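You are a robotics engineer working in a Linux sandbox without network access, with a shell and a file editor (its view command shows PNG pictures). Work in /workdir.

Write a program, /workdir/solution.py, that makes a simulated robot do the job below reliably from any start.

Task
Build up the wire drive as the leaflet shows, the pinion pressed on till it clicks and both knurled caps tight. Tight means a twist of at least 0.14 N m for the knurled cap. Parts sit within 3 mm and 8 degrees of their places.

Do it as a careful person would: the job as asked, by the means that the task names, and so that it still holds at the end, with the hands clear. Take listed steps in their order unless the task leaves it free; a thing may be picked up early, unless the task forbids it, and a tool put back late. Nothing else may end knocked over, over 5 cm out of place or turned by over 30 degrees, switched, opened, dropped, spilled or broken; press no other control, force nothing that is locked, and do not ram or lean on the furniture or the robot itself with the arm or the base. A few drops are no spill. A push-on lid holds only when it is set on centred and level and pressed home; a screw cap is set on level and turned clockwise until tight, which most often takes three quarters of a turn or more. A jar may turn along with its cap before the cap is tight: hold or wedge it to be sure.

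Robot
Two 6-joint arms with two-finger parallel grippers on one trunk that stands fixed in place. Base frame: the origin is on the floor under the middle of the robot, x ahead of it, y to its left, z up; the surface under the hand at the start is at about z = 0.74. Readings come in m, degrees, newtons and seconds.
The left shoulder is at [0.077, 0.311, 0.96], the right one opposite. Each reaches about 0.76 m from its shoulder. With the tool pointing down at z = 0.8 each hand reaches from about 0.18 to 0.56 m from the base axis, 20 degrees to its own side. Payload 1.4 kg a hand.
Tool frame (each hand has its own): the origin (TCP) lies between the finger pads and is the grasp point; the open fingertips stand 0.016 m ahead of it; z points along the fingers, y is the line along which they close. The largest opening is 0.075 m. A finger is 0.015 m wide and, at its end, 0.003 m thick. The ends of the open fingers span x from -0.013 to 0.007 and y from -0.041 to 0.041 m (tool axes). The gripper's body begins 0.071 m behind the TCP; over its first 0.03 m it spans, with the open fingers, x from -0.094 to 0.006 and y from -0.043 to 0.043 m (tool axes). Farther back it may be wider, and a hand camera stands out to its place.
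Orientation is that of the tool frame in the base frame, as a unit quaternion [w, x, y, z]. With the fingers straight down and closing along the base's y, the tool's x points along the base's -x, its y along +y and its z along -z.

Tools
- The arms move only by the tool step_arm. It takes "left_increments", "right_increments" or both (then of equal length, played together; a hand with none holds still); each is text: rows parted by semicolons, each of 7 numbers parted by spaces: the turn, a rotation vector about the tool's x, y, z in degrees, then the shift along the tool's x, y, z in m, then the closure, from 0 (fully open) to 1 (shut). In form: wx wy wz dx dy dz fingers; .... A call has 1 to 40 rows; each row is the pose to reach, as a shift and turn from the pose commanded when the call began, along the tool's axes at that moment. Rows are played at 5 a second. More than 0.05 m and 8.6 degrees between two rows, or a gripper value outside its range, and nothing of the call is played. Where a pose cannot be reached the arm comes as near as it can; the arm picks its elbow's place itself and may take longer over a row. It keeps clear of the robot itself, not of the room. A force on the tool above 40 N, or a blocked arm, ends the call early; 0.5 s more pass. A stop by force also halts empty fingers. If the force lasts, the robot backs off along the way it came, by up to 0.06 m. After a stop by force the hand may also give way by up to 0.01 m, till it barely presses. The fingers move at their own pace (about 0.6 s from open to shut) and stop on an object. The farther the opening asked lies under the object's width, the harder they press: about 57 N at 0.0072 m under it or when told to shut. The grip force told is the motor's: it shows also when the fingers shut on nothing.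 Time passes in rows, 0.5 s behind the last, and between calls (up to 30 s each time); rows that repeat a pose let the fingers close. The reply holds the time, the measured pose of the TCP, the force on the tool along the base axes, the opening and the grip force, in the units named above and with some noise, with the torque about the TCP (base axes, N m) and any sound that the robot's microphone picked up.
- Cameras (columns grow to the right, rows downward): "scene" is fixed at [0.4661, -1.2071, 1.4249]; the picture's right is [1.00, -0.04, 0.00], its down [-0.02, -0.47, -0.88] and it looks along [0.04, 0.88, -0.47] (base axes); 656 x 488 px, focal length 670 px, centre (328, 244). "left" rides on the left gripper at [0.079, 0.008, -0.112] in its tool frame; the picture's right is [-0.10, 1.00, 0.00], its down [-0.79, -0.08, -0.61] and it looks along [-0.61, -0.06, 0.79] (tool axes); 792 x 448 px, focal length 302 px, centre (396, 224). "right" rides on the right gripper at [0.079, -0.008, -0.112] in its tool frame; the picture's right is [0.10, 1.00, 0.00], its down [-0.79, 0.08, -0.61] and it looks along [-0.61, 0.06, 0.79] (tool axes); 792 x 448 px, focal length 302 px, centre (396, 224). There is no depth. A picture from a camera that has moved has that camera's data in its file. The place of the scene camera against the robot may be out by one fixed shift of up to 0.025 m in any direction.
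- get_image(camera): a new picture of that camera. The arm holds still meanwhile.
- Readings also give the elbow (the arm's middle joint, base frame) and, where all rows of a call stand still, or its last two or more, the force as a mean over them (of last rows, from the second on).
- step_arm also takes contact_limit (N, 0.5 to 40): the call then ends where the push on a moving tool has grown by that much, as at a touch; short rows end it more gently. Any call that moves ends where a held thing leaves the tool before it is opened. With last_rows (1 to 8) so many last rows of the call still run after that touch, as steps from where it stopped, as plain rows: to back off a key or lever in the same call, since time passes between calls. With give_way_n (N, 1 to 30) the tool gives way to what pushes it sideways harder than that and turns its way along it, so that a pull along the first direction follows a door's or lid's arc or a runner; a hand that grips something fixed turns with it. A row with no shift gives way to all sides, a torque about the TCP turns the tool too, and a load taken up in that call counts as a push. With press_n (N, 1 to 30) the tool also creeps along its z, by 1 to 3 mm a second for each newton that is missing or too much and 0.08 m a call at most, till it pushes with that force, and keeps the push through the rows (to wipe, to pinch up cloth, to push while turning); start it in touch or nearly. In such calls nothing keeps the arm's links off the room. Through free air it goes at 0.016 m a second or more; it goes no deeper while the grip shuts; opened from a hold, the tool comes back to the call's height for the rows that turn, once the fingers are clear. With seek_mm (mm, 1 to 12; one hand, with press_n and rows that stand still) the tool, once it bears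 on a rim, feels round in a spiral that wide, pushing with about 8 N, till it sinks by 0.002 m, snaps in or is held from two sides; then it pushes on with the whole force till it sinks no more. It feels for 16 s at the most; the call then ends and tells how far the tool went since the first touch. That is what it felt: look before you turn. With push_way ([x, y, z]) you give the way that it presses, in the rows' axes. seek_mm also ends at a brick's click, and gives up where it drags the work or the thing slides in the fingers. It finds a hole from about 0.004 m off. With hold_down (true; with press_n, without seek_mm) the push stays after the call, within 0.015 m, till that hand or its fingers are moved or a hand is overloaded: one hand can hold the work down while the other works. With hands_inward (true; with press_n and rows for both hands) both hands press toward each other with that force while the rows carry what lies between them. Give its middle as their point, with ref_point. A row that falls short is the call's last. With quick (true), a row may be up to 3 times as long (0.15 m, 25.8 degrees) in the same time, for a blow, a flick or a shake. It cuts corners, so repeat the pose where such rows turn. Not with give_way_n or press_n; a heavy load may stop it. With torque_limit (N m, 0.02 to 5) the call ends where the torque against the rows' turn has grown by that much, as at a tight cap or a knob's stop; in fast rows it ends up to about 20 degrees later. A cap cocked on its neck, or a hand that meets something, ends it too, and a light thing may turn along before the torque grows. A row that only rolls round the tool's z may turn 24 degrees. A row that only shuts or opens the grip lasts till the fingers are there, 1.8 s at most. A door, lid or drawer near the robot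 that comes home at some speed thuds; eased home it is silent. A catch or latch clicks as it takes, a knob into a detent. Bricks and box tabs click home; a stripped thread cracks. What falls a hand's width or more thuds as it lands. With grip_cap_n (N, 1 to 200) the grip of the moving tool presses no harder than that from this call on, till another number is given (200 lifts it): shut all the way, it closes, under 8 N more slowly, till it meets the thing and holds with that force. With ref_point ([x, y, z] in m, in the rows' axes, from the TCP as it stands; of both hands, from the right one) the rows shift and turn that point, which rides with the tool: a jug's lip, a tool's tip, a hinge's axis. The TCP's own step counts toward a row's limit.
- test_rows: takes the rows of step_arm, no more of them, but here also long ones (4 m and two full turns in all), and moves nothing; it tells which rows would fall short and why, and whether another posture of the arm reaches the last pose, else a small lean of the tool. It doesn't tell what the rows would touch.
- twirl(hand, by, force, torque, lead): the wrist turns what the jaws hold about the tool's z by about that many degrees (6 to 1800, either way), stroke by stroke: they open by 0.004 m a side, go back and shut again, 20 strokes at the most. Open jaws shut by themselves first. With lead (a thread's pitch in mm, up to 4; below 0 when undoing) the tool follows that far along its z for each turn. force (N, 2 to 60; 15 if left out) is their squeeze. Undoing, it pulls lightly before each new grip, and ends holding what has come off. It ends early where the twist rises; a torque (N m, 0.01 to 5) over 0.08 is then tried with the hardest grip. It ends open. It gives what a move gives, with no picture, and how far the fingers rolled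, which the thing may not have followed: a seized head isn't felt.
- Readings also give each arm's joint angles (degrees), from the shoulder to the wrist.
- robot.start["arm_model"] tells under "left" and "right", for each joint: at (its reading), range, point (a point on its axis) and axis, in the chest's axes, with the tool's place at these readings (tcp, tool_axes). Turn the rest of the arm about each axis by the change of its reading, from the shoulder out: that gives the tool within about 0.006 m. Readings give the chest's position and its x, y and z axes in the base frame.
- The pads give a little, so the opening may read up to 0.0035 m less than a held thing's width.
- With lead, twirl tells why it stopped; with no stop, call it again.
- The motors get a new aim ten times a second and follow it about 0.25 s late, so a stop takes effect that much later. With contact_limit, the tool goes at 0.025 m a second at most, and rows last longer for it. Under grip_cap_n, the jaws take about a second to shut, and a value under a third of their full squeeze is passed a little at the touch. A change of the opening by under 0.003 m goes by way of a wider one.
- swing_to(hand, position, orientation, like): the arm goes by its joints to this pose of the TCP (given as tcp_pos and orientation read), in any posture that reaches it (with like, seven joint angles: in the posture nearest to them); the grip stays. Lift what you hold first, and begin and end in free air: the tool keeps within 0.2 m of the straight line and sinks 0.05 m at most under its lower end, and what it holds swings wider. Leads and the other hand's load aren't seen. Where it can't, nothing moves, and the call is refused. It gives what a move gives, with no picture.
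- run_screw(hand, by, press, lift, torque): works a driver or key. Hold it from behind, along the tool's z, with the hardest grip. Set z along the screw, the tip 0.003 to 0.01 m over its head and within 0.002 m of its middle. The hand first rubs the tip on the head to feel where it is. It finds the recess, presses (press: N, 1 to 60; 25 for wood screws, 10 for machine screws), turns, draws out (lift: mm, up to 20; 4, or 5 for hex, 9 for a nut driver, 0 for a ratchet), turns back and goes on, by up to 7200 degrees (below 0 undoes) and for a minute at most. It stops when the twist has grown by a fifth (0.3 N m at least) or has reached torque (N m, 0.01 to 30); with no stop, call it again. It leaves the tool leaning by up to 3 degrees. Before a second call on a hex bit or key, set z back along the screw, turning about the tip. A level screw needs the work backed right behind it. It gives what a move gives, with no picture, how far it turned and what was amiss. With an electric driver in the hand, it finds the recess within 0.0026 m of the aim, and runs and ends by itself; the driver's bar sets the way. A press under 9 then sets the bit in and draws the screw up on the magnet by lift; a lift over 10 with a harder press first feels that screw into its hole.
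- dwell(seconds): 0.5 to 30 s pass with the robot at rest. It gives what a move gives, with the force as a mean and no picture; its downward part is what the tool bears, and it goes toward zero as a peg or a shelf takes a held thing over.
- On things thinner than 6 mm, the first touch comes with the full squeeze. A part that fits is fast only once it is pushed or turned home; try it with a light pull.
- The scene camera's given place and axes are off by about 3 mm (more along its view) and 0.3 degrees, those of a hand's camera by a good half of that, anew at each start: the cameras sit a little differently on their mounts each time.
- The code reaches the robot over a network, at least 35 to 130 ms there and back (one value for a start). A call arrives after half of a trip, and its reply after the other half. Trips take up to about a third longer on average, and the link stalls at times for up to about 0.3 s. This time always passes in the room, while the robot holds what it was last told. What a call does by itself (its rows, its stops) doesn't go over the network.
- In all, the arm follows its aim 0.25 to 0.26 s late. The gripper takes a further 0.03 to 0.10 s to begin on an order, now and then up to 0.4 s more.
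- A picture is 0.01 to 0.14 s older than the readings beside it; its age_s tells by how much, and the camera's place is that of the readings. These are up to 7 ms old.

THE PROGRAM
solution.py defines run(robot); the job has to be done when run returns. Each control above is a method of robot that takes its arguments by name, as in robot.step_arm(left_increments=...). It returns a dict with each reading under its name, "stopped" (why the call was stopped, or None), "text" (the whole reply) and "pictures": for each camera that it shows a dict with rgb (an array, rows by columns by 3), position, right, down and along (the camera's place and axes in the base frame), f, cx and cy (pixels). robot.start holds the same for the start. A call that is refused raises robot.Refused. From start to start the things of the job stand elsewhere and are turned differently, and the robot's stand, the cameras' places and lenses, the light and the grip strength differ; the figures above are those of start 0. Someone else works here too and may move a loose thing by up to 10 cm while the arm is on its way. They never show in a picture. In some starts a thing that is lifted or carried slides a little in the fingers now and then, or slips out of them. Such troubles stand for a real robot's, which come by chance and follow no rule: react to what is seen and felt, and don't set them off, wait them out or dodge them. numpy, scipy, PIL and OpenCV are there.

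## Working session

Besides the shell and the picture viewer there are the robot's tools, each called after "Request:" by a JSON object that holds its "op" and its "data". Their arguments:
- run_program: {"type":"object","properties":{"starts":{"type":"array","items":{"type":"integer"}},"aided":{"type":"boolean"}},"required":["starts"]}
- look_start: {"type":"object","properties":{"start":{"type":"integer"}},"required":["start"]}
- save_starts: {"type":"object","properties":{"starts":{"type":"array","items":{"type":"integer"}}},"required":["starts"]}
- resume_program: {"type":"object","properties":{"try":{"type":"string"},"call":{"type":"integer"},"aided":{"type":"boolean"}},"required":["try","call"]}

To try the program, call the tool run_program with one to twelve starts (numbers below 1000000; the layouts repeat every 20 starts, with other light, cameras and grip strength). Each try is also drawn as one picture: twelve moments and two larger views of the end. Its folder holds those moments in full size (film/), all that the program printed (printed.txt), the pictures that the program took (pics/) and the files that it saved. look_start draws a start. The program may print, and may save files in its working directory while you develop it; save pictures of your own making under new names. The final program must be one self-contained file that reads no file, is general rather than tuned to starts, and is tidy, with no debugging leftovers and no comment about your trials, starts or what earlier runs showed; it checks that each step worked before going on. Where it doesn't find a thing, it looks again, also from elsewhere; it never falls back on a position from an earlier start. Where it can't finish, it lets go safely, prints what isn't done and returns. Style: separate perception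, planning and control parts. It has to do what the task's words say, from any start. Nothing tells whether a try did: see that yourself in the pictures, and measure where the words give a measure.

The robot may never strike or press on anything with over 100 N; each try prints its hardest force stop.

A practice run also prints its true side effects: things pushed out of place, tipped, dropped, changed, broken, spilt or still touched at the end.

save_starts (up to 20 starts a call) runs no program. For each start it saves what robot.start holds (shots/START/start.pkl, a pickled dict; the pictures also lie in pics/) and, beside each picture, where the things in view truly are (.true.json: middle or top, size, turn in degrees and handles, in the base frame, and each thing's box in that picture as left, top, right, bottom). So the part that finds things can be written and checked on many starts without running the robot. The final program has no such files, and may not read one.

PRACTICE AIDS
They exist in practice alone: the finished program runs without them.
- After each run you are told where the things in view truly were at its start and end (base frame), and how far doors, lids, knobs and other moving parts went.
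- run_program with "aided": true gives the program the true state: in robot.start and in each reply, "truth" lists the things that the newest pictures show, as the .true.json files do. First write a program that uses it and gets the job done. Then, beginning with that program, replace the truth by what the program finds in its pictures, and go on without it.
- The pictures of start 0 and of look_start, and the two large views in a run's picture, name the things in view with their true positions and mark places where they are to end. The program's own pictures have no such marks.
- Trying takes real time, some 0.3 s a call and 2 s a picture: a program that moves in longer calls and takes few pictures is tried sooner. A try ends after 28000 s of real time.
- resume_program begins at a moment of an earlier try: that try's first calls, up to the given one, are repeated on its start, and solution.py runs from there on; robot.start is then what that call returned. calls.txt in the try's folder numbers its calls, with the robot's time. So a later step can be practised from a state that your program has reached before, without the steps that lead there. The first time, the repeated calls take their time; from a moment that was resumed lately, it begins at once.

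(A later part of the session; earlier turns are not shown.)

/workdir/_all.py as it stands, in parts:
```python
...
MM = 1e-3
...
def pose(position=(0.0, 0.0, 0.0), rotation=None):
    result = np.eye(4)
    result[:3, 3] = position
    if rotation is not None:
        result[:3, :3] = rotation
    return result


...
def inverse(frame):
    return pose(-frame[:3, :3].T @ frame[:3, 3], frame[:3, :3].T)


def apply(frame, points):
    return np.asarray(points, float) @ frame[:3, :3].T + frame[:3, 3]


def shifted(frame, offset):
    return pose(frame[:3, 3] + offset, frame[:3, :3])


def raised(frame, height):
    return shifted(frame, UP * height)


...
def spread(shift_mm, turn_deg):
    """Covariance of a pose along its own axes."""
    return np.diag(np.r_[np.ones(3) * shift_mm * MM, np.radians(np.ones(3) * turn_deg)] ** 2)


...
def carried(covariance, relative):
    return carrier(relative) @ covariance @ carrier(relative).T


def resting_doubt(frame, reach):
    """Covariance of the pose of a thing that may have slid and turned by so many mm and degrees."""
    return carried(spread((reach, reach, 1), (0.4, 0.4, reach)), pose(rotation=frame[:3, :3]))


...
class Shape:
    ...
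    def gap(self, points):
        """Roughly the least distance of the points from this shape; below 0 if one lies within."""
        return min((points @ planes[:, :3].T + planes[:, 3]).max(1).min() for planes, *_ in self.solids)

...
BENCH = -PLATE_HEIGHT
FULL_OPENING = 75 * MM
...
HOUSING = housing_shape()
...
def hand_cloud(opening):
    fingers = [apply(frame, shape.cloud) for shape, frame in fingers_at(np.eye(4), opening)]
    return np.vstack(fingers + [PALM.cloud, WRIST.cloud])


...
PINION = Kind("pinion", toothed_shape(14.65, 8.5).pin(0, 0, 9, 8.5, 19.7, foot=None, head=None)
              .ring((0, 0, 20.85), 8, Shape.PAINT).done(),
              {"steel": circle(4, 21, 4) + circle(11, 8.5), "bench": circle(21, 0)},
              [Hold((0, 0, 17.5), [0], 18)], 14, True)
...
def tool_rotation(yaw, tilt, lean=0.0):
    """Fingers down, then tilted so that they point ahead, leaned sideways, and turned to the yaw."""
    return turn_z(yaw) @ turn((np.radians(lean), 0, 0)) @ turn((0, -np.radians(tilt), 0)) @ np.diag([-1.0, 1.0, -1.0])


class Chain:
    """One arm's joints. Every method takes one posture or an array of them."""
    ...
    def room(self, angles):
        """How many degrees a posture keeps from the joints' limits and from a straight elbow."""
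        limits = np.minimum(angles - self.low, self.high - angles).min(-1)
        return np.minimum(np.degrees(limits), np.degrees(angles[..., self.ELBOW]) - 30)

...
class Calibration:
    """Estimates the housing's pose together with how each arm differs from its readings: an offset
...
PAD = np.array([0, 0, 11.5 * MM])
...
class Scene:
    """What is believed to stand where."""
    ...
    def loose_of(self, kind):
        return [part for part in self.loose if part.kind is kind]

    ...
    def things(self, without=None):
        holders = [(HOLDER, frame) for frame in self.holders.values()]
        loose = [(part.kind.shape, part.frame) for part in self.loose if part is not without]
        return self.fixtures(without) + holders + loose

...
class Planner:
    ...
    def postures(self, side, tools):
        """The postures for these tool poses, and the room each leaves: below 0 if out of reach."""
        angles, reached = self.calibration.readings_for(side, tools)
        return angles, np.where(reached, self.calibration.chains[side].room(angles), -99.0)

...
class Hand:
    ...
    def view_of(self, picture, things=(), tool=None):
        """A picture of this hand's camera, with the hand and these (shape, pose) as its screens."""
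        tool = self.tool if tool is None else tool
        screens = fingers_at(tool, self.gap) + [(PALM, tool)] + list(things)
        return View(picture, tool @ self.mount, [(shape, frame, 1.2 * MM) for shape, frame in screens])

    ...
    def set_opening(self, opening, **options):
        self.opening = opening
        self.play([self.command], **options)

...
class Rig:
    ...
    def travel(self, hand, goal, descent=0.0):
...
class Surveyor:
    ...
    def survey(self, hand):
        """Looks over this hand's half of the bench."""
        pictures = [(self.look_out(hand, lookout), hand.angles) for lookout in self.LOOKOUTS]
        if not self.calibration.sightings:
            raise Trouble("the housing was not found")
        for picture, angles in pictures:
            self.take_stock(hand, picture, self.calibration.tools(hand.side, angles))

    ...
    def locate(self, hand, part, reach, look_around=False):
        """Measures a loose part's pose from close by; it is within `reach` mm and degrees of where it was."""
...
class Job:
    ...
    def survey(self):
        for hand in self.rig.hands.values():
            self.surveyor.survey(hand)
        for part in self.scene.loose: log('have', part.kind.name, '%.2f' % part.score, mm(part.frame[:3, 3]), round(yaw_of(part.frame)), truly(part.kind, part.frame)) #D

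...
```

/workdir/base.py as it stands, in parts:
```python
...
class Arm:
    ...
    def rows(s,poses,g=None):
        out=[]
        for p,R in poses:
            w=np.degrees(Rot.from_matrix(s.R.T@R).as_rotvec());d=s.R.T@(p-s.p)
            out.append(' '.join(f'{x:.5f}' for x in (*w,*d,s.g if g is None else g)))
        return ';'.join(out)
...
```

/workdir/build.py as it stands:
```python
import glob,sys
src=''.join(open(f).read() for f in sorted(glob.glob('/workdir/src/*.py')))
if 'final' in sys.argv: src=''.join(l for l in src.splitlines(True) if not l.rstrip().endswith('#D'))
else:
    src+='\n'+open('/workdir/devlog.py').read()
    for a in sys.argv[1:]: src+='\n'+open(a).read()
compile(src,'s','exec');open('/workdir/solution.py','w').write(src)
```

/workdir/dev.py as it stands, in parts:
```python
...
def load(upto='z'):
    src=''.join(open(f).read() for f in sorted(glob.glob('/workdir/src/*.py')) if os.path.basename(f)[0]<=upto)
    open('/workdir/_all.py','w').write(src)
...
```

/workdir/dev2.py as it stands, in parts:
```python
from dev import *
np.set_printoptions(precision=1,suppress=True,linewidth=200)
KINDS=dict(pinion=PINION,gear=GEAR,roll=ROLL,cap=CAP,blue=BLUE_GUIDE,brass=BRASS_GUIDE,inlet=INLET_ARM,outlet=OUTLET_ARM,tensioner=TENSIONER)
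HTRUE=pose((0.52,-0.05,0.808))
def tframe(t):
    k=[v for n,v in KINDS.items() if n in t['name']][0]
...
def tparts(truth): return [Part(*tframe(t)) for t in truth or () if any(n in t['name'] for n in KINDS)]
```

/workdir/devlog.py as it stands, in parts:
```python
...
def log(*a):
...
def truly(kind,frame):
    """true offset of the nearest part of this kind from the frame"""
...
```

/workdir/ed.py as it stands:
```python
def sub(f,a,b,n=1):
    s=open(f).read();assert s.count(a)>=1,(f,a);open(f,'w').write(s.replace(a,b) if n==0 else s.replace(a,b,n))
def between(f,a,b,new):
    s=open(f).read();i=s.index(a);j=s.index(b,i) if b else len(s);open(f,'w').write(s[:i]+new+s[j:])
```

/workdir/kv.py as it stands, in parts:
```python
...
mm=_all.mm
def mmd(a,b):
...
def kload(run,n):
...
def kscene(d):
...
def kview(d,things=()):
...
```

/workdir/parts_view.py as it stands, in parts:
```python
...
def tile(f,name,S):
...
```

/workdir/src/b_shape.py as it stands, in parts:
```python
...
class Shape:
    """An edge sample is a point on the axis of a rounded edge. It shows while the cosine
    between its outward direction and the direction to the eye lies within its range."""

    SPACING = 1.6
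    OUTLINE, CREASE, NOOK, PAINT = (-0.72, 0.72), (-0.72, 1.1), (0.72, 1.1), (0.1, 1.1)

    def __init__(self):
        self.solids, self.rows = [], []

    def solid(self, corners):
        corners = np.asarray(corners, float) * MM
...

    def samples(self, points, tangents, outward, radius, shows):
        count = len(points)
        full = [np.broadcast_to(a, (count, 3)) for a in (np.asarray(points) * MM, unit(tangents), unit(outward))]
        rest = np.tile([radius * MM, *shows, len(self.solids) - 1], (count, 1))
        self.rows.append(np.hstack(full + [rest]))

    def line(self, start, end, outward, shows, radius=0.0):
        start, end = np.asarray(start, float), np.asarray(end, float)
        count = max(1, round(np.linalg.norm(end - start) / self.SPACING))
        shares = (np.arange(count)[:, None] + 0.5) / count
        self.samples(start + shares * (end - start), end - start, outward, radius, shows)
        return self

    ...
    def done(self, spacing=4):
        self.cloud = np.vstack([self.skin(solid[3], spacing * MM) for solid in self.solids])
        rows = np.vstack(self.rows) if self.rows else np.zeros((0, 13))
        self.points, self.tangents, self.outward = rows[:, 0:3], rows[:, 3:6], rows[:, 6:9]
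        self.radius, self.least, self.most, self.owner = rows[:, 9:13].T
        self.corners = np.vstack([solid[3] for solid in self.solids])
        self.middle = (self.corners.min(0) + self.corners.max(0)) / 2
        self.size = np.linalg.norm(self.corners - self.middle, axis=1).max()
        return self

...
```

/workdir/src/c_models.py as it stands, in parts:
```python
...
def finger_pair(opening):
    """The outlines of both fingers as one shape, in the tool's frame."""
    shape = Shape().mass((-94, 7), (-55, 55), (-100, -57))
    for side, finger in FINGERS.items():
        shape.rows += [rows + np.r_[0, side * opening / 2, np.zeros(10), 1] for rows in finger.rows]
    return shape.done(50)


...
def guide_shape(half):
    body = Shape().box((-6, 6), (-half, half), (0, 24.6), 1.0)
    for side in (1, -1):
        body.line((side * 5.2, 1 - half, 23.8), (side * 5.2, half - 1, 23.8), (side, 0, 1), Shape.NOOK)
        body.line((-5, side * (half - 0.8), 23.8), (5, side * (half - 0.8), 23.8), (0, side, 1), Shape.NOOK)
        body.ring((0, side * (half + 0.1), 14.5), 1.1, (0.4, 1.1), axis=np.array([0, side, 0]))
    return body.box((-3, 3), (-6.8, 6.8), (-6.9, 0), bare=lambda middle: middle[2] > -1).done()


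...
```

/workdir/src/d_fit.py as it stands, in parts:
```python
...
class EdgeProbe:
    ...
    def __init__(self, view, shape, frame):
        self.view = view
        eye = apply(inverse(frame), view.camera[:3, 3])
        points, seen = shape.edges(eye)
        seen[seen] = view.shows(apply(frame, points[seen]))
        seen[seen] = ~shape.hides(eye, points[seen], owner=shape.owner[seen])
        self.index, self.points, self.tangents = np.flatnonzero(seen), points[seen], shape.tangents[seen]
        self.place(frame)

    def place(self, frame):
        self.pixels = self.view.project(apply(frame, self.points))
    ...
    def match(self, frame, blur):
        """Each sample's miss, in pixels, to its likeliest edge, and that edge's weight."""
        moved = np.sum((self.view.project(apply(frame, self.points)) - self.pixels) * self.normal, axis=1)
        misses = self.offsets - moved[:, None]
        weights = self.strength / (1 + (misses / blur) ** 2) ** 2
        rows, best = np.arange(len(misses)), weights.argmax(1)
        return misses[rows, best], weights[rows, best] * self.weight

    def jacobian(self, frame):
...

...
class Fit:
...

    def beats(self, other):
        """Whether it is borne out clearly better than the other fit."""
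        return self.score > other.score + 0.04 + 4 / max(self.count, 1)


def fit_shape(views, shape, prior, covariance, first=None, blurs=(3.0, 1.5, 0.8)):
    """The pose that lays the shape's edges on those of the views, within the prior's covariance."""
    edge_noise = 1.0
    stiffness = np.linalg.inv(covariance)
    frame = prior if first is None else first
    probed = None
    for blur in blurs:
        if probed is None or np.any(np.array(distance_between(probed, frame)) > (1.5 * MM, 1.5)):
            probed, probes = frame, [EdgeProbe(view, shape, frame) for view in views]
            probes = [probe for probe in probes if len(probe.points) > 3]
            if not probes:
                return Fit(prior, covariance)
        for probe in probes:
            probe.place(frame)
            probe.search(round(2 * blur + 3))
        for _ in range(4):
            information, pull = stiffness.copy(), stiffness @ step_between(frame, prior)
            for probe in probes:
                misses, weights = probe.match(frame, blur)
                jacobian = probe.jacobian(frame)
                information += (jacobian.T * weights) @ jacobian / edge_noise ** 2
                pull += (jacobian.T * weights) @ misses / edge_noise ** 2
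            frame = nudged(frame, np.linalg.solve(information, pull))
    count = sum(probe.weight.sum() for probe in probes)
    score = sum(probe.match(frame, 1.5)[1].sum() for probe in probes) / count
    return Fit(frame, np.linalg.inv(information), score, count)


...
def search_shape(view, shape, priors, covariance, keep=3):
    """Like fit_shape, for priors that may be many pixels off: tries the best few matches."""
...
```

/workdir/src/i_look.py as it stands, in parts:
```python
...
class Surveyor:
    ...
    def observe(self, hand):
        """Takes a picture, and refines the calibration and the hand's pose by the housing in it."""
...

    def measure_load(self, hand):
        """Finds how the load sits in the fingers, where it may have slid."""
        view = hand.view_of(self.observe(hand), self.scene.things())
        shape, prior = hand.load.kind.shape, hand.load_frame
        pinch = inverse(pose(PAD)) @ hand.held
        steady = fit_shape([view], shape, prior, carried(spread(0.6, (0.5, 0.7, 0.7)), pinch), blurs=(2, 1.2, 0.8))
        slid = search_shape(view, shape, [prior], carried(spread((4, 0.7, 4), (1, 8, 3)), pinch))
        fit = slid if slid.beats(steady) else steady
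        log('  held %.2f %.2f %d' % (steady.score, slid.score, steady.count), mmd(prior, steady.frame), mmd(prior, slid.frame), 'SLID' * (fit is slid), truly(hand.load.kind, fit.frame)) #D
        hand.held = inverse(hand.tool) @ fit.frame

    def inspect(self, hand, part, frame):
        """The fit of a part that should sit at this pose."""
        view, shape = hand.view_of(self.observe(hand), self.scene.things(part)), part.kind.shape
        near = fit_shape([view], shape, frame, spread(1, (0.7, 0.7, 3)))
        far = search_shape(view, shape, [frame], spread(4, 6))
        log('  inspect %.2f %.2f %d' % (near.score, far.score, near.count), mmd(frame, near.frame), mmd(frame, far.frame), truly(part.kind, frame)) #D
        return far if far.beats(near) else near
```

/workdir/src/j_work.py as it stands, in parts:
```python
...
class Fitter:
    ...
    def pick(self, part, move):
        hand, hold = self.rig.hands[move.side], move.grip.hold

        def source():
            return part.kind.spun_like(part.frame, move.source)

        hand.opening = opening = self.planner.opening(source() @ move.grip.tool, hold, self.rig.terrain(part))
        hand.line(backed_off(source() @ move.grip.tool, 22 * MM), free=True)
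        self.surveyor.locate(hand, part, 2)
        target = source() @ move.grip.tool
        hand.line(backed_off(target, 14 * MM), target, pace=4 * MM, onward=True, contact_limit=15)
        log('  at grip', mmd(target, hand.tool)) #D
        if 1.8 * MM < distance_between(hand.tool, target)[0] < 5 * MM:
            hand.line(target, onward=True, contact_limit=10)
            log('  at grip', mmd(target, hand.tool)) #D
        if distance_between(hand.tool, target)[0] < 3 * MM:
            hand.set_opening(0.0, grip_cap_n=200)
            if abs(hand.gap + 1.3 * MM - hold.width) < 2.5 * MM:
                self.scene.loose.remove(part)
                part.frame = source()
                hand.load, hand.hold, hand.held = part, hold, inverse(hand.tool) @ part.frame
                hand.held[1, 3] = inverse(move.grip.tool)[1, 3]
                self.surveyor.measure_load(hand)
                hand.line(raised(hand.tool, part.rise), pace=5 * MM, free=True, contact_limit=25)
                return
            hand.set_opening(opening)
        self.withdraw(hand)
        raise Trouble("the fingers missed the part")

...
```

```bash
cd /workdir && export OMP_NUM_THREADS=1 OPENBLAS_NUM_THREADS=1; cat > e1.py <<'E'
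from ed import *
f='src/b_shape.py'
sub(f,'''between its outward direction and the direction to the eye lies within its range."""''','''between its outward direction and the direction to the eye lies within its range.
    A soft one, such as a glint, shows so many times less exactly."""''')
sub(f,'def samples(self, points, tangents, outward, radius, shows):','def samples(self, points, tangents, outward, radius, shows, softness=1.0):')
sub(f,'np.tile([radius * MM, *shows, len(self.solids) - 1], (count, 1))','np.tile([radius * MM, *shows, len(self.solids) - 1, softness], (count, 1))')
sub(f,'def line(self, start, end, outward, shows, radius=0.0):','def line(self, start, end, outward, shows, radius=0.0, softness=1.0):')
sub(f,'end - start, outward, radius, shows)','end - start, outward, radius, shows, softness)')
sub(f,'np.zeros((0, 13))','np.zeros((0, 14))')
sub(f,'self.radius, self.least, self.most, self.owner = rows[:, 9:13].T','self.radius, self.least, self.most, self.owner, self.softness = rows[:, 9:].T')
f='src/c_models.py'
sub(f,'np.r_[0, side * opening / 2, np.zeros(10), 1]','np.r_[0, side * opening / 2, np.zeros(10), 1, 0]')
sub(f,'(side, 0, 1), Shape.NOOK)','(side, 0, 1), Shape.NOOK, softness=3)')
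sub(f,'(0, side, 1), Shape.NOOK)','(0, side, 1), Shape.NOOK, softness=3)')
f='src/d_fit.py'
sub(f,'''        self.place(frame)

    def place''','''        self.softness = shape.softness[seen]
        self.place(frame)

    def place''')
sub(f,'(1 + (misses / blur) ** 2) ** 2','(1 + (misses / (blur * self.softness[:, None])) ** 2) ** 2')
sub(f,'''                jacobian = probe.jacobian(frame)
                information += (jacobian.T * weights) @ jacobian / edge_noise ** 2
                pull += (jacobian.T * weights) @ misses / edge_noise ** 2
''','''                jacobian, weights = probe.jacobian(frame), weights / probe.softness ** 2
                information += (jacobian.T * weights) @ jacobian
                pull += (jacobian.T * weights) @ misses
''')
sub(f,'''    edge_noise = 1.0
''','')
sub(f,'''    def beats(self, other):
        """Whether it is borne out clearly better than the other fit."""
        return self.score > other.score + 0.04 + 4 / max(self.count, 1)''','''    def beats(self, other, margin):
        """Whether it is borne out clearly better than the other fit."""
        return self.score > other.score + margin + 4 / max(self.count, 1)''')
f='src/i_look.py'
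between(f,'    def measure_load','    def inspect','''    def measure_load(self, hand, lifted=True):
        """Finds how the load sits in the fingers. Their closing may have pushed it; once lifted,
        it may have slid, or even turned."""
        view = hand.view_of(self.observe(hand), self.scene.things())
        shape, prior = hand.load.kind.shape, hand.load_frame
        pinch = inverse(pose(PAD)) @ hand.held
        fit = fit_shape([view], shape, prior, carried(spread(0.6, (0.5, 0.7, 0.7)), pinch), blurs=(2, 1.2, 0.8))
        slips = [carried(spread((3, 0.7, 3), turns), pinch) for turns in (1, (1, 8, 3))]
        line = '  held %d %.2f %s' % (fit.count, fit.score, mmd(prior, fit.frame)) #D
        for doubt in slips if lifted else [resting_doubt(prior, 3)]:
            other = search_shape(view, shape, [prior], doubt)
            line += ' %.2f %s' % (other.score, mmd(prior, other.frame) + ' SLID' if other.beats(fit, 0.05) else '') #D
            fit = other if other.beats(fit, 0.05) else fit
        log(line, truly(hand.load.kind, fit.frame)) #D
        hand.held = inverse(hand.tool) @ fit.frame

''')
sub(f,'far if far.beats(near) else near','far if far.beats(near, 0.15) else near')
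f='src/j_work.py'
sub(f,'''                self.surveyor.measure_load(hand)
                hand.line(raised(hand.tool, part.rise)''','''                self.surveyor.measure_load(hand, lifted=False)
                hand.line(raised(hand.tool, part.rise)''')
E
python e1.py && python build.py && cat > t16.py <<'E'
from kv import *
import os
for run in sorted(glob.glob('runs/018_start8')+glob.glob('runs/020_*')):
    run=os.path.basename(run);last=None
    for f in sorted(glob.glob(f'runs/{run}/k*.pkl')):
        d=pickle.load(open(f,'rb'));first=d['load']!=last;last=d['load']
        if not(d['load'] and 'guide' in d['load']):continue
        t=[t for t in d['truth'] if t['name']==d['load']]
        if not t or t[0].get('tilt',0)>1.6: continue
        n=int(f[-7:-4]);d=kload(run,n);k,T=tframe(t[0])
        v=kview(d,kscene(d).things());prior=T;pinch=inverse(pose(PAD))@inverse(d['tool'])@T
        fit = fit_shape([v], k.shape, prior, carried(spread(0.6, (0.5, 0.7, 0.7)), pinch), blurs=(2, 1.2, 0.8))
        s='%d %.2f %s'%(fit.count,fit.score,mmd(T,fit.frame))
        for doubt in [resting_doubt(prior, 3)] if first else [carried(spread((3, 0.7, 3), turns), pinch) for turns in (1, (1, 8, 3))]:
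            o=search_shape(v,k.shape,[prior],doubt);s+=' %.2f %s%s'%(o.score,mmd(T,o.frame),'SLID' if o.beats(fit,0.05) else '')
        print(run[2:],n,k.name[:4],s)
E
timeout 500 python t16.py | cut -c1-210
```

```text
8_start8 54 blue 35 0.85 [0.2 -1.6 0.2|-0.3 -0.0 0.2] 0.90 [-0.5 -1.8 0.5|0.0 0.0 0.3]
8_start8 55 blue 61 0.86 [-0.5 0.5 -0.5|0.1 0.3 -0.1] 0.87 [-0.7 0.5 -0.4|0.0 0.3 -0.1] 0.88 [-0.6 0.5 -0.6|0.3 1.7 -0.5]
8_start8 56 blue 66 0.83 [0.1 0.1 0.6|0.1 0.2 -0.0] 0.84 [-0.3 0.1 0.9|0.2 0.3 -0.0] 0.85 [-0.3 0.0 0.7|0.4 2.5 -0.4]
8_start8 57 blue 64 0.86 [-0.3 0.2 -0.1|0.1 0.3 -0.1] 0.86 [-0.7 0.2 0.0|0.2 0.3 -0.1] 0.86 [-0.2 0.2 -0.2|0.5 2.7 -0.5]
8_start8 58 blue 38 0.91 [-0.1 0.1 -0.2|0.0 0.2 -0.0] 0.91 [-0.5 0.1 -0.1|0.0 0.3 -0.0] 0.94 [-1.2 0.0 0.0|0.0 3.3 -0.1]
8_start8 62 bras 45 0.78 [-0.4 0.4 1.0|-0.3 -0.1 0.1] 0.84 [-0.7 2.4 0.3|-0.0 -0.1 0.8]
8_start8 71 bras 54 0.83 [-0.2 0.0 0.3|-0.3 -0.2 -0.1] 0.85 [-0.2 0.0 0.3|-0.4 -0.5 -0.1] 0.88 [-0.2 -1.5 0.7|-1.8 -0.5 0.1]
8_start8 72 bras 47 0.84 [0.2 -0.2 -0.3|-0.1 -0.1 0.0] 0.83 [0.3 -0.3 -0.3|-0.3 -0.3 0.0] 0.88 [0.3 -1.6 0.1|-1.5 -0.4 0.2]
8_start8 73 bras 44 0.80 [-0.3 -0.1 0.2|-0.0 -0.1 -0.2] 0.82 [-0.2 -2.1 1.1|-0.2 -0.4 -0.3] 0.83 [-0.2 -2.4 1.0|-1.0 -0.4 -0.3]
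8_start8 86 bras 70 0.81 [-0.4 -0.1 -0.4|0.1 -0.2 -0.1] 0.83 [-0.4 0.2 -0.5|0.2 -0.4 0.3] 0.83 [-0.3 0.2 -0.5|0.4 -0.5 -0.5]
8_start8 87 bras 68 0.81 [-0.7 -0.3 -0.5|0.1 -0.1 -0.2] 0.82 [-0.8 -0.3 -0.5|0.2 -0.2 0.2] 0.83 [-0.8 -0.4 -0.5|0.2 -0.5 0.5]
8_start8 88 bras 67 0.82 [-0.1 -0.2 -0.6|0.1 -0.2 0.2] 0.83 [-0.1 0.0 -0.7|0.2 -0.4 0.3] 0.84 [-0.1 0.0 -0.7|0.4 -0.8 0.8]
8_start8 89 bras 59 0.79 [-0.3 -0.2 -0.7|0.2 -0.0 0.2] 0.84 [-0.4 0.6 -1.1|0.4 -0.0 0.6] 0.86 [-0.4 1.1 -1.3|1.0 -0.5 1.1]
8_start8 90 bras 67 0.82 [-0.2 -0.0 -0.2|0.1 -0.1 0.2] 0.84 [-0.3 0.1 -0.2|0.2 -0.1 0.6] 0.86 [-0.4 -0.2 -0.2|-0.1 -0.6 1.6]
8_start8 91 bras 67 0.82 [0.2 -0.4 -0.8|0.0 0.0 0.3] 0.84 [0.1 -0.4 -0.8|0.0 0.1 0.7] 0.86 [0.1 -0.5 -0.8|-0.2 -0.2 1.3]
8_start8 92 bras 58 0.73 [-0.4 0.2 0.1|0.0 -0.1 0.1] 0.76 [-0.6 1.6 -0.6|0.1 0.1 0.4] 0.81 [-0.6 1.5 -0.7|0.1 -0.4 1.2]
8_start8 95 bras 59 0.67 [-0.4 -0.2 -0.2|-0.1 -0.0 0.0] 0.80 [-0.5 0.3 -0.4|-0.0 -0.1 0.7]
0_start17 58 blue 37 0.82 [0.0 -1.1 -0.2|-0.2 -0.0 0.1] 0.89 [-1.0 -1.4 0.2|0.1 0.0 -0.7]
0_start17 59 blue 63 0.89 [0.2 0.7 0.3|0.3 -0.1 -0.1] 0.89 [0.3 0.7 0.3|0.5 -0.1 -0.0] 0.90 [0.3 0.7 0.3|0.7 -0.5 -0.6]
0_start17 60 blue 63 0.88 [0.1 -0.2 0.3|0.2 -0.1 -0.0] 0.89 [0.1 -0.1 0.3|0.4 -0.1 0.1] 0.88 [-0.0 -0.2 0.4|0.5 -0.9 -0.1]
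0_start17 61 blue 53 0.83 [0.0 -0.2 0.1|0.1 0.0 -0.0] 0.85 [2.6 0.0 -0.6|0.4 0.1 -0.1] 0.87 [1.6 0.0 -0.5|0.4 4.8 -0.3]
0_start17 62 blue 62 0.86 [-0.1 0.5 -0.2|0.2 -0.0 -0.1] 0.87 [-0.2 0.5 -0.2|0.5 -0.2 0.0] 0.86 [-0.3 0.5 -0.1|0.7 -0.9 -0.5]
0_start17 63 blue 48 0.83 [-0.2 -0.1 -0.2|0.0 0.0 -0.0] 0.86 [2.6 0.2 -1.0|0.2 0.1 -0.1] 0.89 [1.8 0.2 -0.9|0.3 3.7 -0.4]
0_start17 67 bras 44 0.85 [0.0 -0.2 0.2|0.0 -0.0 0.1] 0.88 [-0.1 -0.2 0.3|0.0 -0.0 0.9]
0_start17 75 bras 67 0.85 [0.3 0.1 -0.3|0.1 0.2 -0.0] 0.85 [0.3 0.8 -0.8|0.1 0.3 -0.0] 0.85 [0.2 0.7 -0.7|0.2 0.5 -0.3]
0_start17 76 bras 56 0.89 [-0.0 -0.1 -0.1|-0.2 0.2 0.1] 0.90 [-0.1 -0.2 -0.0|-0.2 0.4 0.2] 0.91 [-0.1 -0.5 0.0|-0.5 0.4 0.4]
0_start17 77 bras 46 0.84 [0.3 0.1 0.1|0.0 0.1 0.2] 0.85 [0.2 -0.4 0.4|0.0 0.4 0.3] 0.85 [0.2 -0.4 0.4|0.2 0.3 0.4]
0_start2 50 blue 36 0.88 [0.0 -1.2 -0.3|-0.1 0.0 0.1] 0.88 [-0.2 -1.3 -0.2|0.0 0.0 -0.2]
0_start2 51 blue 65 0.85 [0.2 0.1 0.3|0.0 0.0 -0.0] 0.85 [0.3 0.1 0.2|0.0 0.1 -0.0] 0.83 [0.5 0.2 0.1|0.4 2.3 -0.6]
0_start2 52 blue 63 0.83 [-0.1 0.3 -0.0|0.1 0.1 -0.1] 0.83 [-0.3 0.3 0.1|0.2 0.1 -0.3] 0.83 [0.1 0.4 -0.1|0.6 2.7 -1.2]
0_start2 53 blue 50 0.85 [-0.1 -0.2 -0.1|-0.0 0.1 -0.1] 0.85 [-0.7 -0.2 0.0|-0.2 0.2 -0.1] 0.87 [-1.3 -0.3 0.1|-0.2 2.7 -0.2]
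0_start2 57 blue 34 0.94 [-0.2 0.1 -0.1|0.0 0.2 -0.0] 0.94 [-0.6 0.1 0.1|0.0 0.0 -0.1]
0_start2 70 bras 39 0.89 [0.2 -0.6 -0.1|-0.1 0.0 -0.0] 0.92 [0.5 -0.7 -0.3|0.0 0.0 0.1]
0_start2 72 bras 67 0.76 [0.1 -0.6 0.2|-0.0 0.0 -0.1] 0.78 [0.0 -0.7 0.2|-0.3 0.1 -0.5] 0.79 [0.4 -0.6 -0.1|0.1 0.7 -1.4]
0_start2 73 bras 52 0.82 [-0.0 -1.3 -0.3|-0.2 0.0 0.1] 0.93 [2.2 -1.4 -1.5|-0.4 -0.1 -0.2] 0.96 [3.8 -1.2 -1.1|-0.2 -7.9 -0.3]
0_start2 76 bras 59 0.76 [0.2 -0.8 -0.2|-0.1 -0.1 0.0] 0.85 [0.5 -1.1 -0.5|0.0 0.0 1.5]
0_start2 78 bras 73 0.81 [-0.2 -0.9 -0.1|-0.0 0.3 -0.0] 0.80 [-0.5 -1.0 0.1|-0.1 0.3 -0.0] 0.81 [0.2 -0.7 -0.5|0.1 1.6 -0.9]
0_start2 80 bras 73 0.79 [-0.1 -0.8 -0.4|-0.1 -0.1 -0.1] 0.80 [0.0 -1.0 -0.5|-0.5 -0.1 -0.4] 0.81 [0.1 -0.9 -0.5|-0.4 -0.1 -0.8]
0_start2 81 bras 73 0.77 [-0.4 -0.7 -0.3|-0.0 0.3 -0.1] 0.81 [1.3 -0.7 -1.0|-0.7 -0.3 -0.4] 0.87 [1.0 -0.8 -0.1|-0.1 -6.1 -0.4]
0_start2 82 bras 74 0.74 [-0.1 -0.7 0.2|-0.0 0.4 -0.1] 0.79 [-1.6 -1.1 1.0|-0.0 0.3 -0.2] 0.79 [-0.6 -0.8 0.2|0.0 1.8 -1.3]
0_start2 86 bras 41 0.81 [0.1 -0.4 0.1|0.0 0.1 0.0] 0.87 [0.7 -1.1 -0.2|0.0 0.0 0.7]
0_start2 88 bras 69 0.78 [-0.2 -0.5 0.2|-0.1 0.3 0.0] 0.80 [-0.9 -0.6 0.6|-0.2 0.2 0.1] 0.81 [-0.8 -0.6 0.5|-0.4 0.5 0.4]
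0_start2 89 bras 56 0.77 [0.1 -0.4 -0.3|0.1 -0.1 -0.1] 0.81 [-1.9 -0.8 0.5|0.2 0.5 0.0] 0.84 [1.1 -0.7 0.0|-0.3 -6.5 0.6]
0_start2 91 bras 55 0.79 [-0.1 -0.1 0.1|-0.0 0.1 0.0] 0.82 [-1.4 -0.4 0.8|0.0 0.3 0.1] 0.83 [-1.5 -0.4 0.6|-0.1 1.8 0.1]
0_start2 93 bras 69 0.74 [-0.3 -0.4 -0.0|-0.1 0.2 -0.0] 0.78 [-1.8 -0.7 0.8|-0.1 0.3 0.2] 0.79 [-2.3 -0.7 0.6|-0.4 3.6 0.3]
0_start2 94 bras 67 0.83 [-0.1 -0.1 -0.4|0.1 -0.1 -0.1] 0.84 [0.0 -0.1 -0.6|-0.1 -0.1 -0.2] 0.85 [0.0 -0.1 -0.6|0.2 -0.1 -0.7]
0_start2 96 bras 68 0.82 [-0.4 -0.4 -0.2|-0.2 0.3 0.0] 0.84 [-1.0 -0.6 0.2|-0.5 0.4 0.1] 0.84 [-0.8 -0.5 -0.1|-0.6 1.5 0.2]
0_start2 114 bras 70 0.79 [-0.2 -1.0 -0.1|-0.2 0.2 0.1] 0.80 [1.5 -0.7 -0.9|-0.4 -0.2 -0.2] 0.84 [1.6 -0.9 0.0|-0.0 -7.0 0.2]
0_start2 115 bras 66 0.84 [-0.2 -0.6 0.2|-0.1 0.3 -0.1] 0.87 [-0.9 -0.9 0.6|-0.3 0.2 -0.2] 0.87 [-1.1 -0.8 0.7|-0.3 0.4 1.0]
0_start2 116 bras 53 0.78 [0.1 -0.6 0.4|-0.1 0.1 -0.0] 0.80 [-0.2 -0.7 0.5|-0.3 0.1 -0.1] 0.86 [4.0 -0.5 -0.4|0.2 -7.7 0.1]
0_start2 119 bras 39 0.83 [0.4 -0.9 0.3|-0.3 0.0 0.2] 0.87 [1.1 -0.9 -0.1|0.0 0.0 1.2]
0_start2 120 bras 73 0.87 [-0.5 -0.4 -0.2|-0.4 0.3 0.1] 0.89 [-0.8 -0.5 -0.0|-0.6 0.3 0.0] 0.89 [-0.7 -0.5 -0.1|-0.8 0.7 0.5]
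0_start2 121 bras 74 0.89 [-0.1 -0.4 0.3|-0.3 0.2 0.1] 0.90 [-0.3 -0.5 0.4|-0.5 0.3 -0.0] 0.90 [-0.2 -0.4 0.3|-0.6 0.9 0.1]
0_start2 122 bras 49 0.92 [-0.0 -0.4 -0.0|-0.1 0.0 0.0] 0.94 [-0.4 -0.4 0.1|-0.2 0.1 0.0] 0.95 [0.4 -0.5 0.5|-0.0 -5.0 0.3]
```

```bash
cd /workdir && export OMP_NUM_THREADS=1 OPENBLAS_NUM_THREADS=1; cat > t17.py <<'E'
from kv import *
L=pickle.load(open('layouts.pkl','rb'));start=pickle.load(open('runs/007_start0/start.pkl','rb'))
C=Calibration({s:Chain(start,s) for s in('left','right')});C.housing=HTRUE;P=Planner(C)
ch=C.chains['left'];print(np.degrees(ch.low),np.degrees(ch.high));print(mm(ch.points),mm(ch.end[:3,3]),np.degrees(ch.rest))
n=5;kind=PINION
S=Scene();S.loose=tparts(L[n]);p=S.loose_of(kind)[0]
hold=kind.holds[0]
for side in('left',):
  for y in (15,0,-15,-30):
    print('yaw',y,' tilt 0..35')
    for l in range(-50,51,10):
        row=[]
        for t in range(0,36,5):
            r=tool_rotation(y,t,l);T=p.frame@pose(hold.middle-r@PAD,r);a,room=P.postures(side,[T])
            row.append('%4.0f/%3.0f'%(room[0],HOUSING.gap(apply(T,hand_cloud(0.023)))*1e3) if room[0]>-10 else '     -  ')
        if any('/' in x for x in row):print('%3d'%l,' '.join(row))
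E
python t17.py
```

```text
[-148.  -88.    2.  -88.    2. -118.] [173. 118. 175.  88. 178. 118.]
[[  60.2  300.   919.1]
 [  76.9  311.   960. ]
 [  94.8  322.8 1223.1]
 [ 304.9  461.1 1240.9]
 [ 338.2  483.  1167.1]
 [ 305.2  461.5 1131.6]] [ 261.3  462.2 1000.6] [-33.4   4.7  95.   80.   90.3 -33.2]
yaw 15  tilt 0..35
-50      -     15/ -1   28/ -4   37/ -5   45/ -5   51/ -5   56/ -5   58/ -5
-40      -        -     16/ -3   28/ -4   37/ -5   44/ -5   50/ -5   55/ -5
-30      -        -        -     13/ -3   25/ -5   34/ -5   41/ -5   47/ -5
-20      -        -        -        -      5/ -5   19/ -5   29/ -5   37/ -5
-10      -        -        -        -        -        -     10/ -5   21/ -5
yaw 0  tilt 0..35
-50      -        -        -     10/ -2   26/ -5   36/ -5   44/ -5   51/ -5
-40      -        -        -     -3/ -3   19/ -5   31/ -5   40/ -5   48/ -5
-30      -        -        -        -      7/ -5   23/ -5   34/ -5   42/ -5
-20      -        -        -        -        -     11/ -5   25/ -5   35/ -5
-10      -        -        -        -        -        -     13/ -5   26/ -5
  0      -        -        -        -        -        -        -     12/ -5
yaw -15  tilt 0..35
-50      -        -        -        -        -      5/ -4   23/ -5   35/ -5
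-40      -        -        -        -        -      3/ -5   22/ -5   34/ -5
-30      -        -        -        -        -     -3/ -5   19/ -5   32/ -5
-20      -        -        -        -        -        -     15/ -5   29/ -5
-10      -        -        -        -        -        -     10/ -5   25/ -5
  0      -        -        -        -        -        -      0/ -5   20/ -5
 10      -        -        -        -        -        -        -     13/ -5
 20      -        -        -        -        -        -        -      2/ -8
yaw -30  tilt 0..35
-50      -        -        -        -        -        -        -     -3/ -4
-40      -        -        -        -        -        -        -      5/ -5
-30      -        -        -        -        -        -        -     11/ -5
-20      -        -        -        -        -        -        -     16/ -5
-10      -        -        -        -        -        -     -3/ -5   19/ -5
  0      -        -        -        -        -        -      2/ -5   21/ -5
 10      -        -        -        -        -        -      5/ -5   23/ -5
 20      -        -        -        -        -        -      6/ -5   23/ -5
 30      -        -        -        -        -        -      5/ -9   23/ -8
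 40      -        -        -        -        -        -      3/-16   22/-17
 50      -        -        -        -        -        -      0/-26   21/-25
```

```bash
cd /workdir && export OMP_NUM_THREADS=1 OPENBLAS_NUM_THREADS=1; cat > t17.py <<'E'
from kv import *
L=pickle.load(open('layouts.pkl','rb'));start=pickle.load(open('runs/007_start0/start.pkl','rb'))
C=Calibration({s:Chain(start,s) for s in('left','right')});C.housing=HTRUE;P=Planner(C)
def gaps(pts):
    # distance to a solid block under the plate (rounded corner ignored), the foot, the bench
    def box(lo,hi): 
        d=np.maximum(np.array(lo)*MM-pts,pts-np.array(hi)*MM);return (np.linalg.norm(np.maximum(d,0),axis=1)+np.minimum(d.max(1),0)).min()
    return min(box((-38,-108,-200),(72.7,107.7,0)),box((-38,-128,-200),(72.7,128,-60)),box((45,-27,-200),(125,27,-12)),box((48,9,0),(56,17,31)),box((-18,60,0),(-2,76,36)),pts[:,2].min()-BENCH)*1e3
for n in (5,19):
  S=Scene();S.loose=tparts(L[n]);p=S.loose_of(PINION)[0];print(n,mm(p.frame[:3,3]),[(q.kind.name[:8],mm(q.frame[:2,3])) for q in S.loose if q.frame[1,3]>0])
  opts=[(y,t,l) for y in range(-180,180,5) for t in range(-60,66,5) for l in range(-60,61,10)]
  R=np.array([tool_rotation(*o) for o in opts])
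  for name,mid,op in (('hub',(0,0,17.5),23),('closed top',(0,0,24),0),('closed far',(11,0,13),0)):
    tools=np.array([p.frame@pose(np.array(mid)*MM-r@PAD,r) for r in R]);cl=hand_cloud(op*MM)
    for side in ('left','right'):
        room=P.postures(side,tools)[1];ok=np.flatnonzero(room>-3)
        g=np.array([gaps(apply(tools[i],cl)) for i in ok]);o=[]
        for l in range(0,61,10):
            m=[(g[j],opts[i],room[i]) for j,i in enumerate(ok) if abs(opts[i][2])==l]
            if m: o.append('%.0f %s r%.0f'%max(m))
        print(' ',name,side,' | '.join(o))
E
timeout 570 python t17.py
```

```text
5 [ 91.   76.  -68.3] [('drive ge', array([-140.,  218.])), ('feed rol', array([-63.,  53.])), ('drive ge', array([-13., 339.])), ('feed rol', array([122., 278.])), ('pinion', array([91., 76.])), ('knurled ', array([ 15., 251.])), ('knurled ', array([187., 348.]))]
  hub left -7 (-85, 55, 0) r3 | -10 (-70, 50, -10) r7 | -8 (-10, 25, -20) r-0 | -4 (10, 15, -30) r5 | -2 (10, 10, -40) r4 | -0 (20, 0, -50) r11 | 2 (15, 0, -60) r9
  hub right -18 (0, 40, 0) r-0 | -14 (10, 35, 10) r7 | -12 (10, 30, 20) r-1 | -15 (5, 25, 30) r-1 | -19 (10, 25, 40) r1 | -22 (25, 45, -50) r12 | -22 (35, 35, -60) r-0
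  closed top left -1 (-85, 55, 0) r3 | -2 (-70, 50, -10) r7 | -3 (-60, 50, -20) r10 | -2 (-55, 50, -30) r5 | -2 (-50, 50, -40) r6 | 1 (40, -20, -50) r0 | 3 (20, -5, -60) r8
  closed top right -14 (0, 40, 0) r-1 | -12 (25, 35, 10) r1 | -9 (10, 30, 20) r-1 | -11 (15, 30, 30) r4 | -15 (10, 25, 40) r1 | -20 (5, 20, 50) r4 | -24 (0, 15, 60) r10
  closed far left -1 (-75, 50, 0) r12 | -2 (-65, 50, -10) r9 | -3 (-50, 45, -20) r7 | -1 (-45, 45, -30) r4 | 3 (35, -5, -40) r1 | 8 (20, 0, -50) r-3 | 1 (25, 0, -60) r26
  closed far right -17 (15, 40, 0) r6 | -16 (0, 40, 10) r13 | -17 (10, 35, 20) r10 | -18 (140, 10, -30) r2 | -21 (5, 25, 40) r2 | -25 (-5, 15, 50) r1 | -26 (55, 20, -60) r-2
19 [ 95.   68.  -68.3] [('drive ge', array([-61., 180.])), ('feed rol', array([-59.,  70.])), ('drive ge', array([-154.,  234.])), ('feed rol', array([ 95., 242.])), ('pinion', array([95., 68.])), ('knurled ', array([-72., 248.])), ('knurled ', array([ 27., 438.]))]
  hub left -10 (-80, 55, 0) r14 | -9 (-5, 30, -10) r5 | -6 (-5, 25, -20) r-2 | -3 (0, 20, -30) r-1 | -1 (5, 15, -40) r6 | 0 (15, 5, -50) r10 | 3 (15, 0, -60) r4
  hub right -16 (0, 40, 0) r2 | -13 (10, 35, 10) r8 | -10 (10, 30, 20) r-1 | -13 (5, 25, 30) r-2 | -19 (0, 20, 40) r4 | -23 (15, 50, -50) r1 | -26 (20, 50, -60) r12
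  closed top left -3 (-80, 55, 0) r14 | -4 (-70, 50, -10) r-0 | -5 (-5, 25, -20) r-3 | -3 (-10, 25, -30) r3 | -1 (-5, 20, -40) r1 | 1 (30, -10, -50) r-3 | 4 (20, -5, -60) r2
  closed top right -12 (0, 40, 0) r2 | -9 (20, 35, 10) r5 | -7 (10, 30, 20) r-1 | -10 (5, 25, 30) r-2 | -11 (10, 25, 40) r-1 | -15 (5, 20, 50) r2 | -22 (-10, 5, 60) r0
  closed far left -3 (-75, 50, 0) r6 | -3 (-85, 50, 10) r12 | -4 (-30, 35, -20) r-3 | -1 (-15, 30, -30) r4 | 2 (-10, 25, -40) r-3 | 7 (10, 10, -50) r3 | 1 (25, 0, -60) r23
  closed far right -17 (10, 40, 0) r3 | -17 (-10, 40, 10) r7 | -15 (-5, 30, 20) r-0 | -16 (140, 10, -30) r2 | -19 (-5, 20, 40) r4 | -22 (-10, 15, 50) r14 | -27 (-25, 0, 60) r18
```

```bash
cd /workdir; cat res.py; echo ------; cat exp_cap.py | head -40; git status 2>/dev/null | head -3; python build.py && wc -l solution.py
```

```text
"""res.py run pic exp.py : builds a solution that restores the state at that picture and calls experiment(job,hand)"""
import sys,pickle,base64,subprocess
run,n,exp=sys.argv[1:4]
d=pickle.load(open(f'runs/{run}/k{int(n):03d}.pkl','rb'));d.pop('picture')
try: st=pickle.load(open(f'runs/{run}/start.pkl','rb'))
except Exception: raise
st={k:st[k] for k in ('arm_model','chest position','chest axes')}
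open('_res.py','w').write(f'''
import base64
def _run(robot):
    d,st=pickle.loads(base64.b64decode({base64.b64encode(pickle.dumps((d,st)))!r}))
    KN={{k.name:k for k,_ in STEPS}}
    r=robot.r.step_arm(**{{d['side']+'_increments':'0 0 0 0 0 0 %f'%(1-d['opening']/FULL_OPENING)}})
    fake=dict(position=[0,0,0],right=[1,0,0],down=[0,1,0],along=[0,0,1])
    robot.start={{**r,**st,'pictures':dict(left=fake,right=fake)}};ff=Hand.find_fingers;Hand.find_fingers=lambda *a:None
    job=Job(robot);Hand.find_fingers=ff;job.rig.calibration.__dict__.update(d['cal']);S=job.scene
    S.loose=[Part(KN[n],f,s,0.25) for n,f,s in d['loose']];S.fitted=[Part(KN[n],f) for n,f in d['fitted']];S.holders={{KN[n]:f for n,f in d['holders'].items()}}
    for s,h in job.rig.hands.items(): h.__dict__.update(d['hands'][s])
    h=job.rig.active=job.rig.hands[d['side']];h.correction=d['correction'];_calls[0]=d['call']+1
    if d['load']: h.load=Part(KN[d['load']],d['tool']@d['held']);h.held=d['held'];h.hold=h.load.kind.holds[d['hold']]
    pickle.dump({{**pickle.load(open('start.pkl','rb')),**st}},open('start.pkl','wb'))
    experiment(job,h)
''')
subprocess.run(['python','build.py','_res.py',exp]);print('resume',run,'call',d['call'])
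------
def experiment(job,hand):
    seat=pose((0,0.032,0.022));F=job.fitter;L=job.surveyor;rig=job.rig
    def state(tag):
        lag=np.degrees(turn_vector(hand.command@inverse(hand.reading)))
        log('CAP',tag,'yaw %.1f'%yaw_of(hand.tool@inverse(grip.tool)),mm((hand.tool@inverse(grip.tool))[:3,3]-seat[:3,3]),'lag',np.round(lag,2),'Tz %.0f'%(hand.torque[2]*100),'F',hand.force,extra(hand),truly(CAP,seat),clock())
    part=F.release(hand);terrain=rig.terrain();job.scene.fitted.append(part)
    side,grip,tools=job.planner.stroke(CAP,seat,terrain);hand=rig.hands[side];z=5.5*MM;hand.opening=0.034
    log('CAP stroke',side,grip.tilt,len(tools))
    rig.travel(hand,backed_off(raised(tools[0],z),0.025));L.observe(hand)
    hand.line(raised(tools[0],z),pace=4*MM,free=True)
    for stroke in range(16):
        hand.set_opening(0.0,grip_cap_n=15);state('begin')
        hand.line(*[raised(t,z-1.25*MM*k*6/360) for k,t in enumerate(tools)][1:],turn_pace=7,torque_limit=0.25);stop=hand.stopped
        z=max(0,z-1.25*MM*len(tools)*6/360);hand.photograph();state('end')
        hand.set_opening(0.034)
        hand.line(*[raised(t,z) for t in tools[::-1] if yaw_of(t@inverse(hand.tool))>0 or not stop],turn_pace=7,free=True)
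        if stop or (stroke>2 and abs(_truth[0] and 0)) : break
        if z<=0 and stroke>12: break
    L.observe(hand)
    for cap in (6,10,15,20,30,200):
        hand.line(raised(tools[0],0),free=True);hand.set_opening(0.0,grip_cap_n=cap);state('cap %d'%cap)
        for a in range(2,21,2):
            hand.line(turned_about(tools[0],seat[:3,3],turn_z(-a)));state('step')
            if hand.torque[2]>0.9:break
        hand.photograph();state('after');hand.set_opening(0.034)
    F.withdraw(hand);L.inspect(hand,CAP,seat)
1885 solution.py
```

```bash
cd /workdir && cat > exp_drag.py <<'E'
def _run(robot):
    job=Job(robot);rig=job.rig;L=job.surveyor;hand=rig.hands['left']
    L.survey(hand)
    for part in job.scene.loose: log('have', part.kind.name, '%.2f' % part.score, mm(part.frame[:3, 3]), truly(part.kind, part.frame))
    experiment(job,hand)
def experiment(job,hand):
    rig=job.rig;L=job.surveyor;part=job.scene.loose_of(PINION)[0]
    R=tool_rotation(-85,50);tip=np.array([5.3,0,15.5])*MM
    def tool(): return pose(part.frame[:3,3]+np.array([5.5,0,20.85])*MM-R@tip,R)
    hand.opening=FULL_OPENING
    rig.travel(hand,shifted(tool(),np.array([10,45,40])*MM));L.locate(hand,part,5)
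    hand.set_opening(0.0)
    hand.line(shifted(tool(),np.array([3,12,12])*MM),pace=4*MM,free=True);L.locate(hand,part,2)
    T=tool()
    hand.line(raised(T,4*MM),raised(T,-3*MM),pace=2*MM,onward=True,contact_limit=12);log('at',mmd(T,hand.tool),hand.force)
    c=hand.correction;L.observe(hand);hand.correction=c;log('DRAG0',truly(PINION,part.frame))
    for k in (1,2,3):
        hand.line(shifted(T,np.array([4*k,14*k,-3])*MM),pace=3*MM);log('at',mmd(T,hand.tool),hand.force)
        L.observe(hand);hand.correction=c;log('DRAG',truly(PINION,part.frame))
    hand.line(raised(hand.tool,25*MM));L.observe(hand);log('DRAG',truly(PINION,part.frame))
E
python build.py exp_drag.py
```

```text
(no output)
```

Request:
{"op": "run_program", "data": {"starts": [5,19], "aided": true}}

```text
start 5: the program ran to its end; ended at 23 s after 12 calls; force stops 0; side effects: none; picture: runs/021_start5/film.png
truly, at the start (base frame, m): brass wire guide middle [0.49, -0.235, 0.766], turned -90.0 degrees; blue wire guide middle [0.49, -0.295, 0.766], turned -90.0 degrees; drive gear middle [0.38, 0.168, 0.751], turned -104.0 degrees; feed roll middle [0.457, 0.003, 0.746], turned -59.0 degrees; inlet pressure arm middle [0.571, -0.249, 0.756], turned -83.0 degrees; tensioner middle [0.439, -0.38, 0.751], turned 175.0 degrees; drive gear middle [0.507, 0.289, 0.751], turned -106.0 degrees; feed roll middle [0.642, 0.228, 0.746], turned -54.0 degrees; outlet pressure arm middle [0.602, -0.399, 0.756], turned -86.0 degrees; tensioner middle [0.512, -0.408, 0.751], turned 161.0 degrees; motor pinion middle [0.611, 0.026, 0.75], turned -116.0 degrees; knurled cap middle [0.535, 0.201, 0.748], turned -65.0 degrees; knurled cap middle [0.707, 0.298, 0.748], turned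 -121.0 degrees
truly, at the end (base frame, m): brass wire guide middle [0.49, -0.235, 0.766], turned -90.0 degrees; blue wire guide middle [0.49, -0.295, 0.766], turned -90.0 degrees; drive gear middle [0.38, 0.168, 0.751], turned -104.0 degrees; feed roll middle [0.457, 0.003, 0.746], turned -59.0 degrees; inlet pressure arm middle [0.571, -0.249, 0.756], turned -83.0 degrees; tensioner middle [0.439, -0.38, 0.751], turned 175.0 degrees; drive gear middle [0.507, 0.289, 0.751], turned -106.0 degrees; feed roll middle [0.642, 0.228, 0.746], turned -54.0 degrees; outlet pressure arm middle [0.602, -0.399, 0.756], turned -86.0 degrees; tensioner middle [0.512, -0.408, 0.751], turned 161.0 degrees; motor pinion middle [0.611, 0.026, 0.75], turned -116.0 degrees; knurled cap middle [0.535, 0.201, 0.748], turned -65.0 degrees; knurled cap middle [0.707, 0.298, 0.748], turned -121.0 degrees
lution.py", line 1891, in _run
    experiment(job,hand)
    ~~~~~~~~~~^^^^^^^^^^
  File "solution.py", line 1897, in experiment
    rig.travel(hand,shifted(tool(),np.array([10,45,40])*MM));L.locate(hand,part,5)
    ~~~~~~~~~~^^^^^^^^^^^^^^^^^^^^^^^^^^^^^^^^^^^^^^^^^^^^^^
  File "solution.py", line 1438, in travel
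    raise Trouble("there is no free path")
<run_path>.Trouble: there is no free path

start 19: the program ran to its end; ended at 22 s after 12 calls; force stops 0; side effects: none; picture: runs/021_start19/film.png
truly, at the start (base frame, m): brass wire guide middle [0.49, -0.235, 0.766], turned -90.0 degrees; blue wire guide middle [0.49, -0.295, 0.766], turned -90.0 degrees; drive gear middle [0.459, 0.13, 0.751], turned -69.0 degrees; feed roll middle [0.461, 0.02, 0.746], turned -119.0 degrees; inlet pressure arm middle [0.61, -0.256, 0.756], turned -77.0 degrees; tensioner middle [0.419, -0.341, 0.751], turned -179.0 degrees; drive gear middle [0.366, 0.184, 0.751], turned -121.0 degrees; feed roll middle [0.615, 0.192, 0.746], turned -88.0 degrees; outlet pressure arm middle [0.679, -0.388, 0.756], turned -82.0 degrees; tensioner middle [0.498, -0.385, 0.751], turned 179.0 degrees; motor pinion middle [0.615, 0.018, 0.75], turned -85.0 degrees; knurled cap middle [0.448, 0.198, 0.748], turned -80.0 degrees; knurled cap middle [0.547, 0.388, 0.748], turned -73.0 degrees
truly, at the end (base frame, m): brass wire guide middle [0.49, -0.235, 0.766], turned -90.0 degrees; blue wire guide middle [0.49, -0.295, 0.766], turned -90.0 degrees; drive gear middle [0.459, 0.13, 0.751], turned -69.0 degrees; feed roll middle [0.461, 0.02, 0.746], turned -119.0 degrees; inlet pressure arm middle [0.61, -0.256, 0.756], turned -77.0 degrees; tensioner middle [0.419, -0.341, 0.751], turned -179.0 degrees; drive gear middle [0.366, 0.184, 0.751], turned -121.0 degrees; feed roll middle [0.615, 0.192, 0.746], turned -88.0 degrees; outlet pressure arm middle [0.679, -0.388, 0.756], turned -82.0 degrees; tensioner middle [0.498, -0.385, 0.751], turned 179.0 degrees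; motor pinion middle [0.615, 0.018, 0.75], turned -85.0 degrees; knurled cap middle [0.448, 0.198, 0.748], turned -80.0 degrees; knurled cap middle [0.547, 0.388, 0.748], turned -73.0 degrees; leaflet middle [0.764, 0.02, 0.873], turned -87.0 degrees
tion.py", line 1870, in run
    try: return _run(Spy(robot))
                ~~~~^^^^^^^^^^^^
  File "solution.py", line 1891, in _run
    experiment(job,hand)
    ~~~~~~~~~~^^^^^^^^^^
  File "solution.py", line 1893, in experiment
    rig=job.rig;L=job.surveyor;part=job.scene.loose_of(PINION)[0]
                                    ~~~~~~~~~~~~~~~~~~~~~~~~~~^^^
IndexError: list index out of range
```

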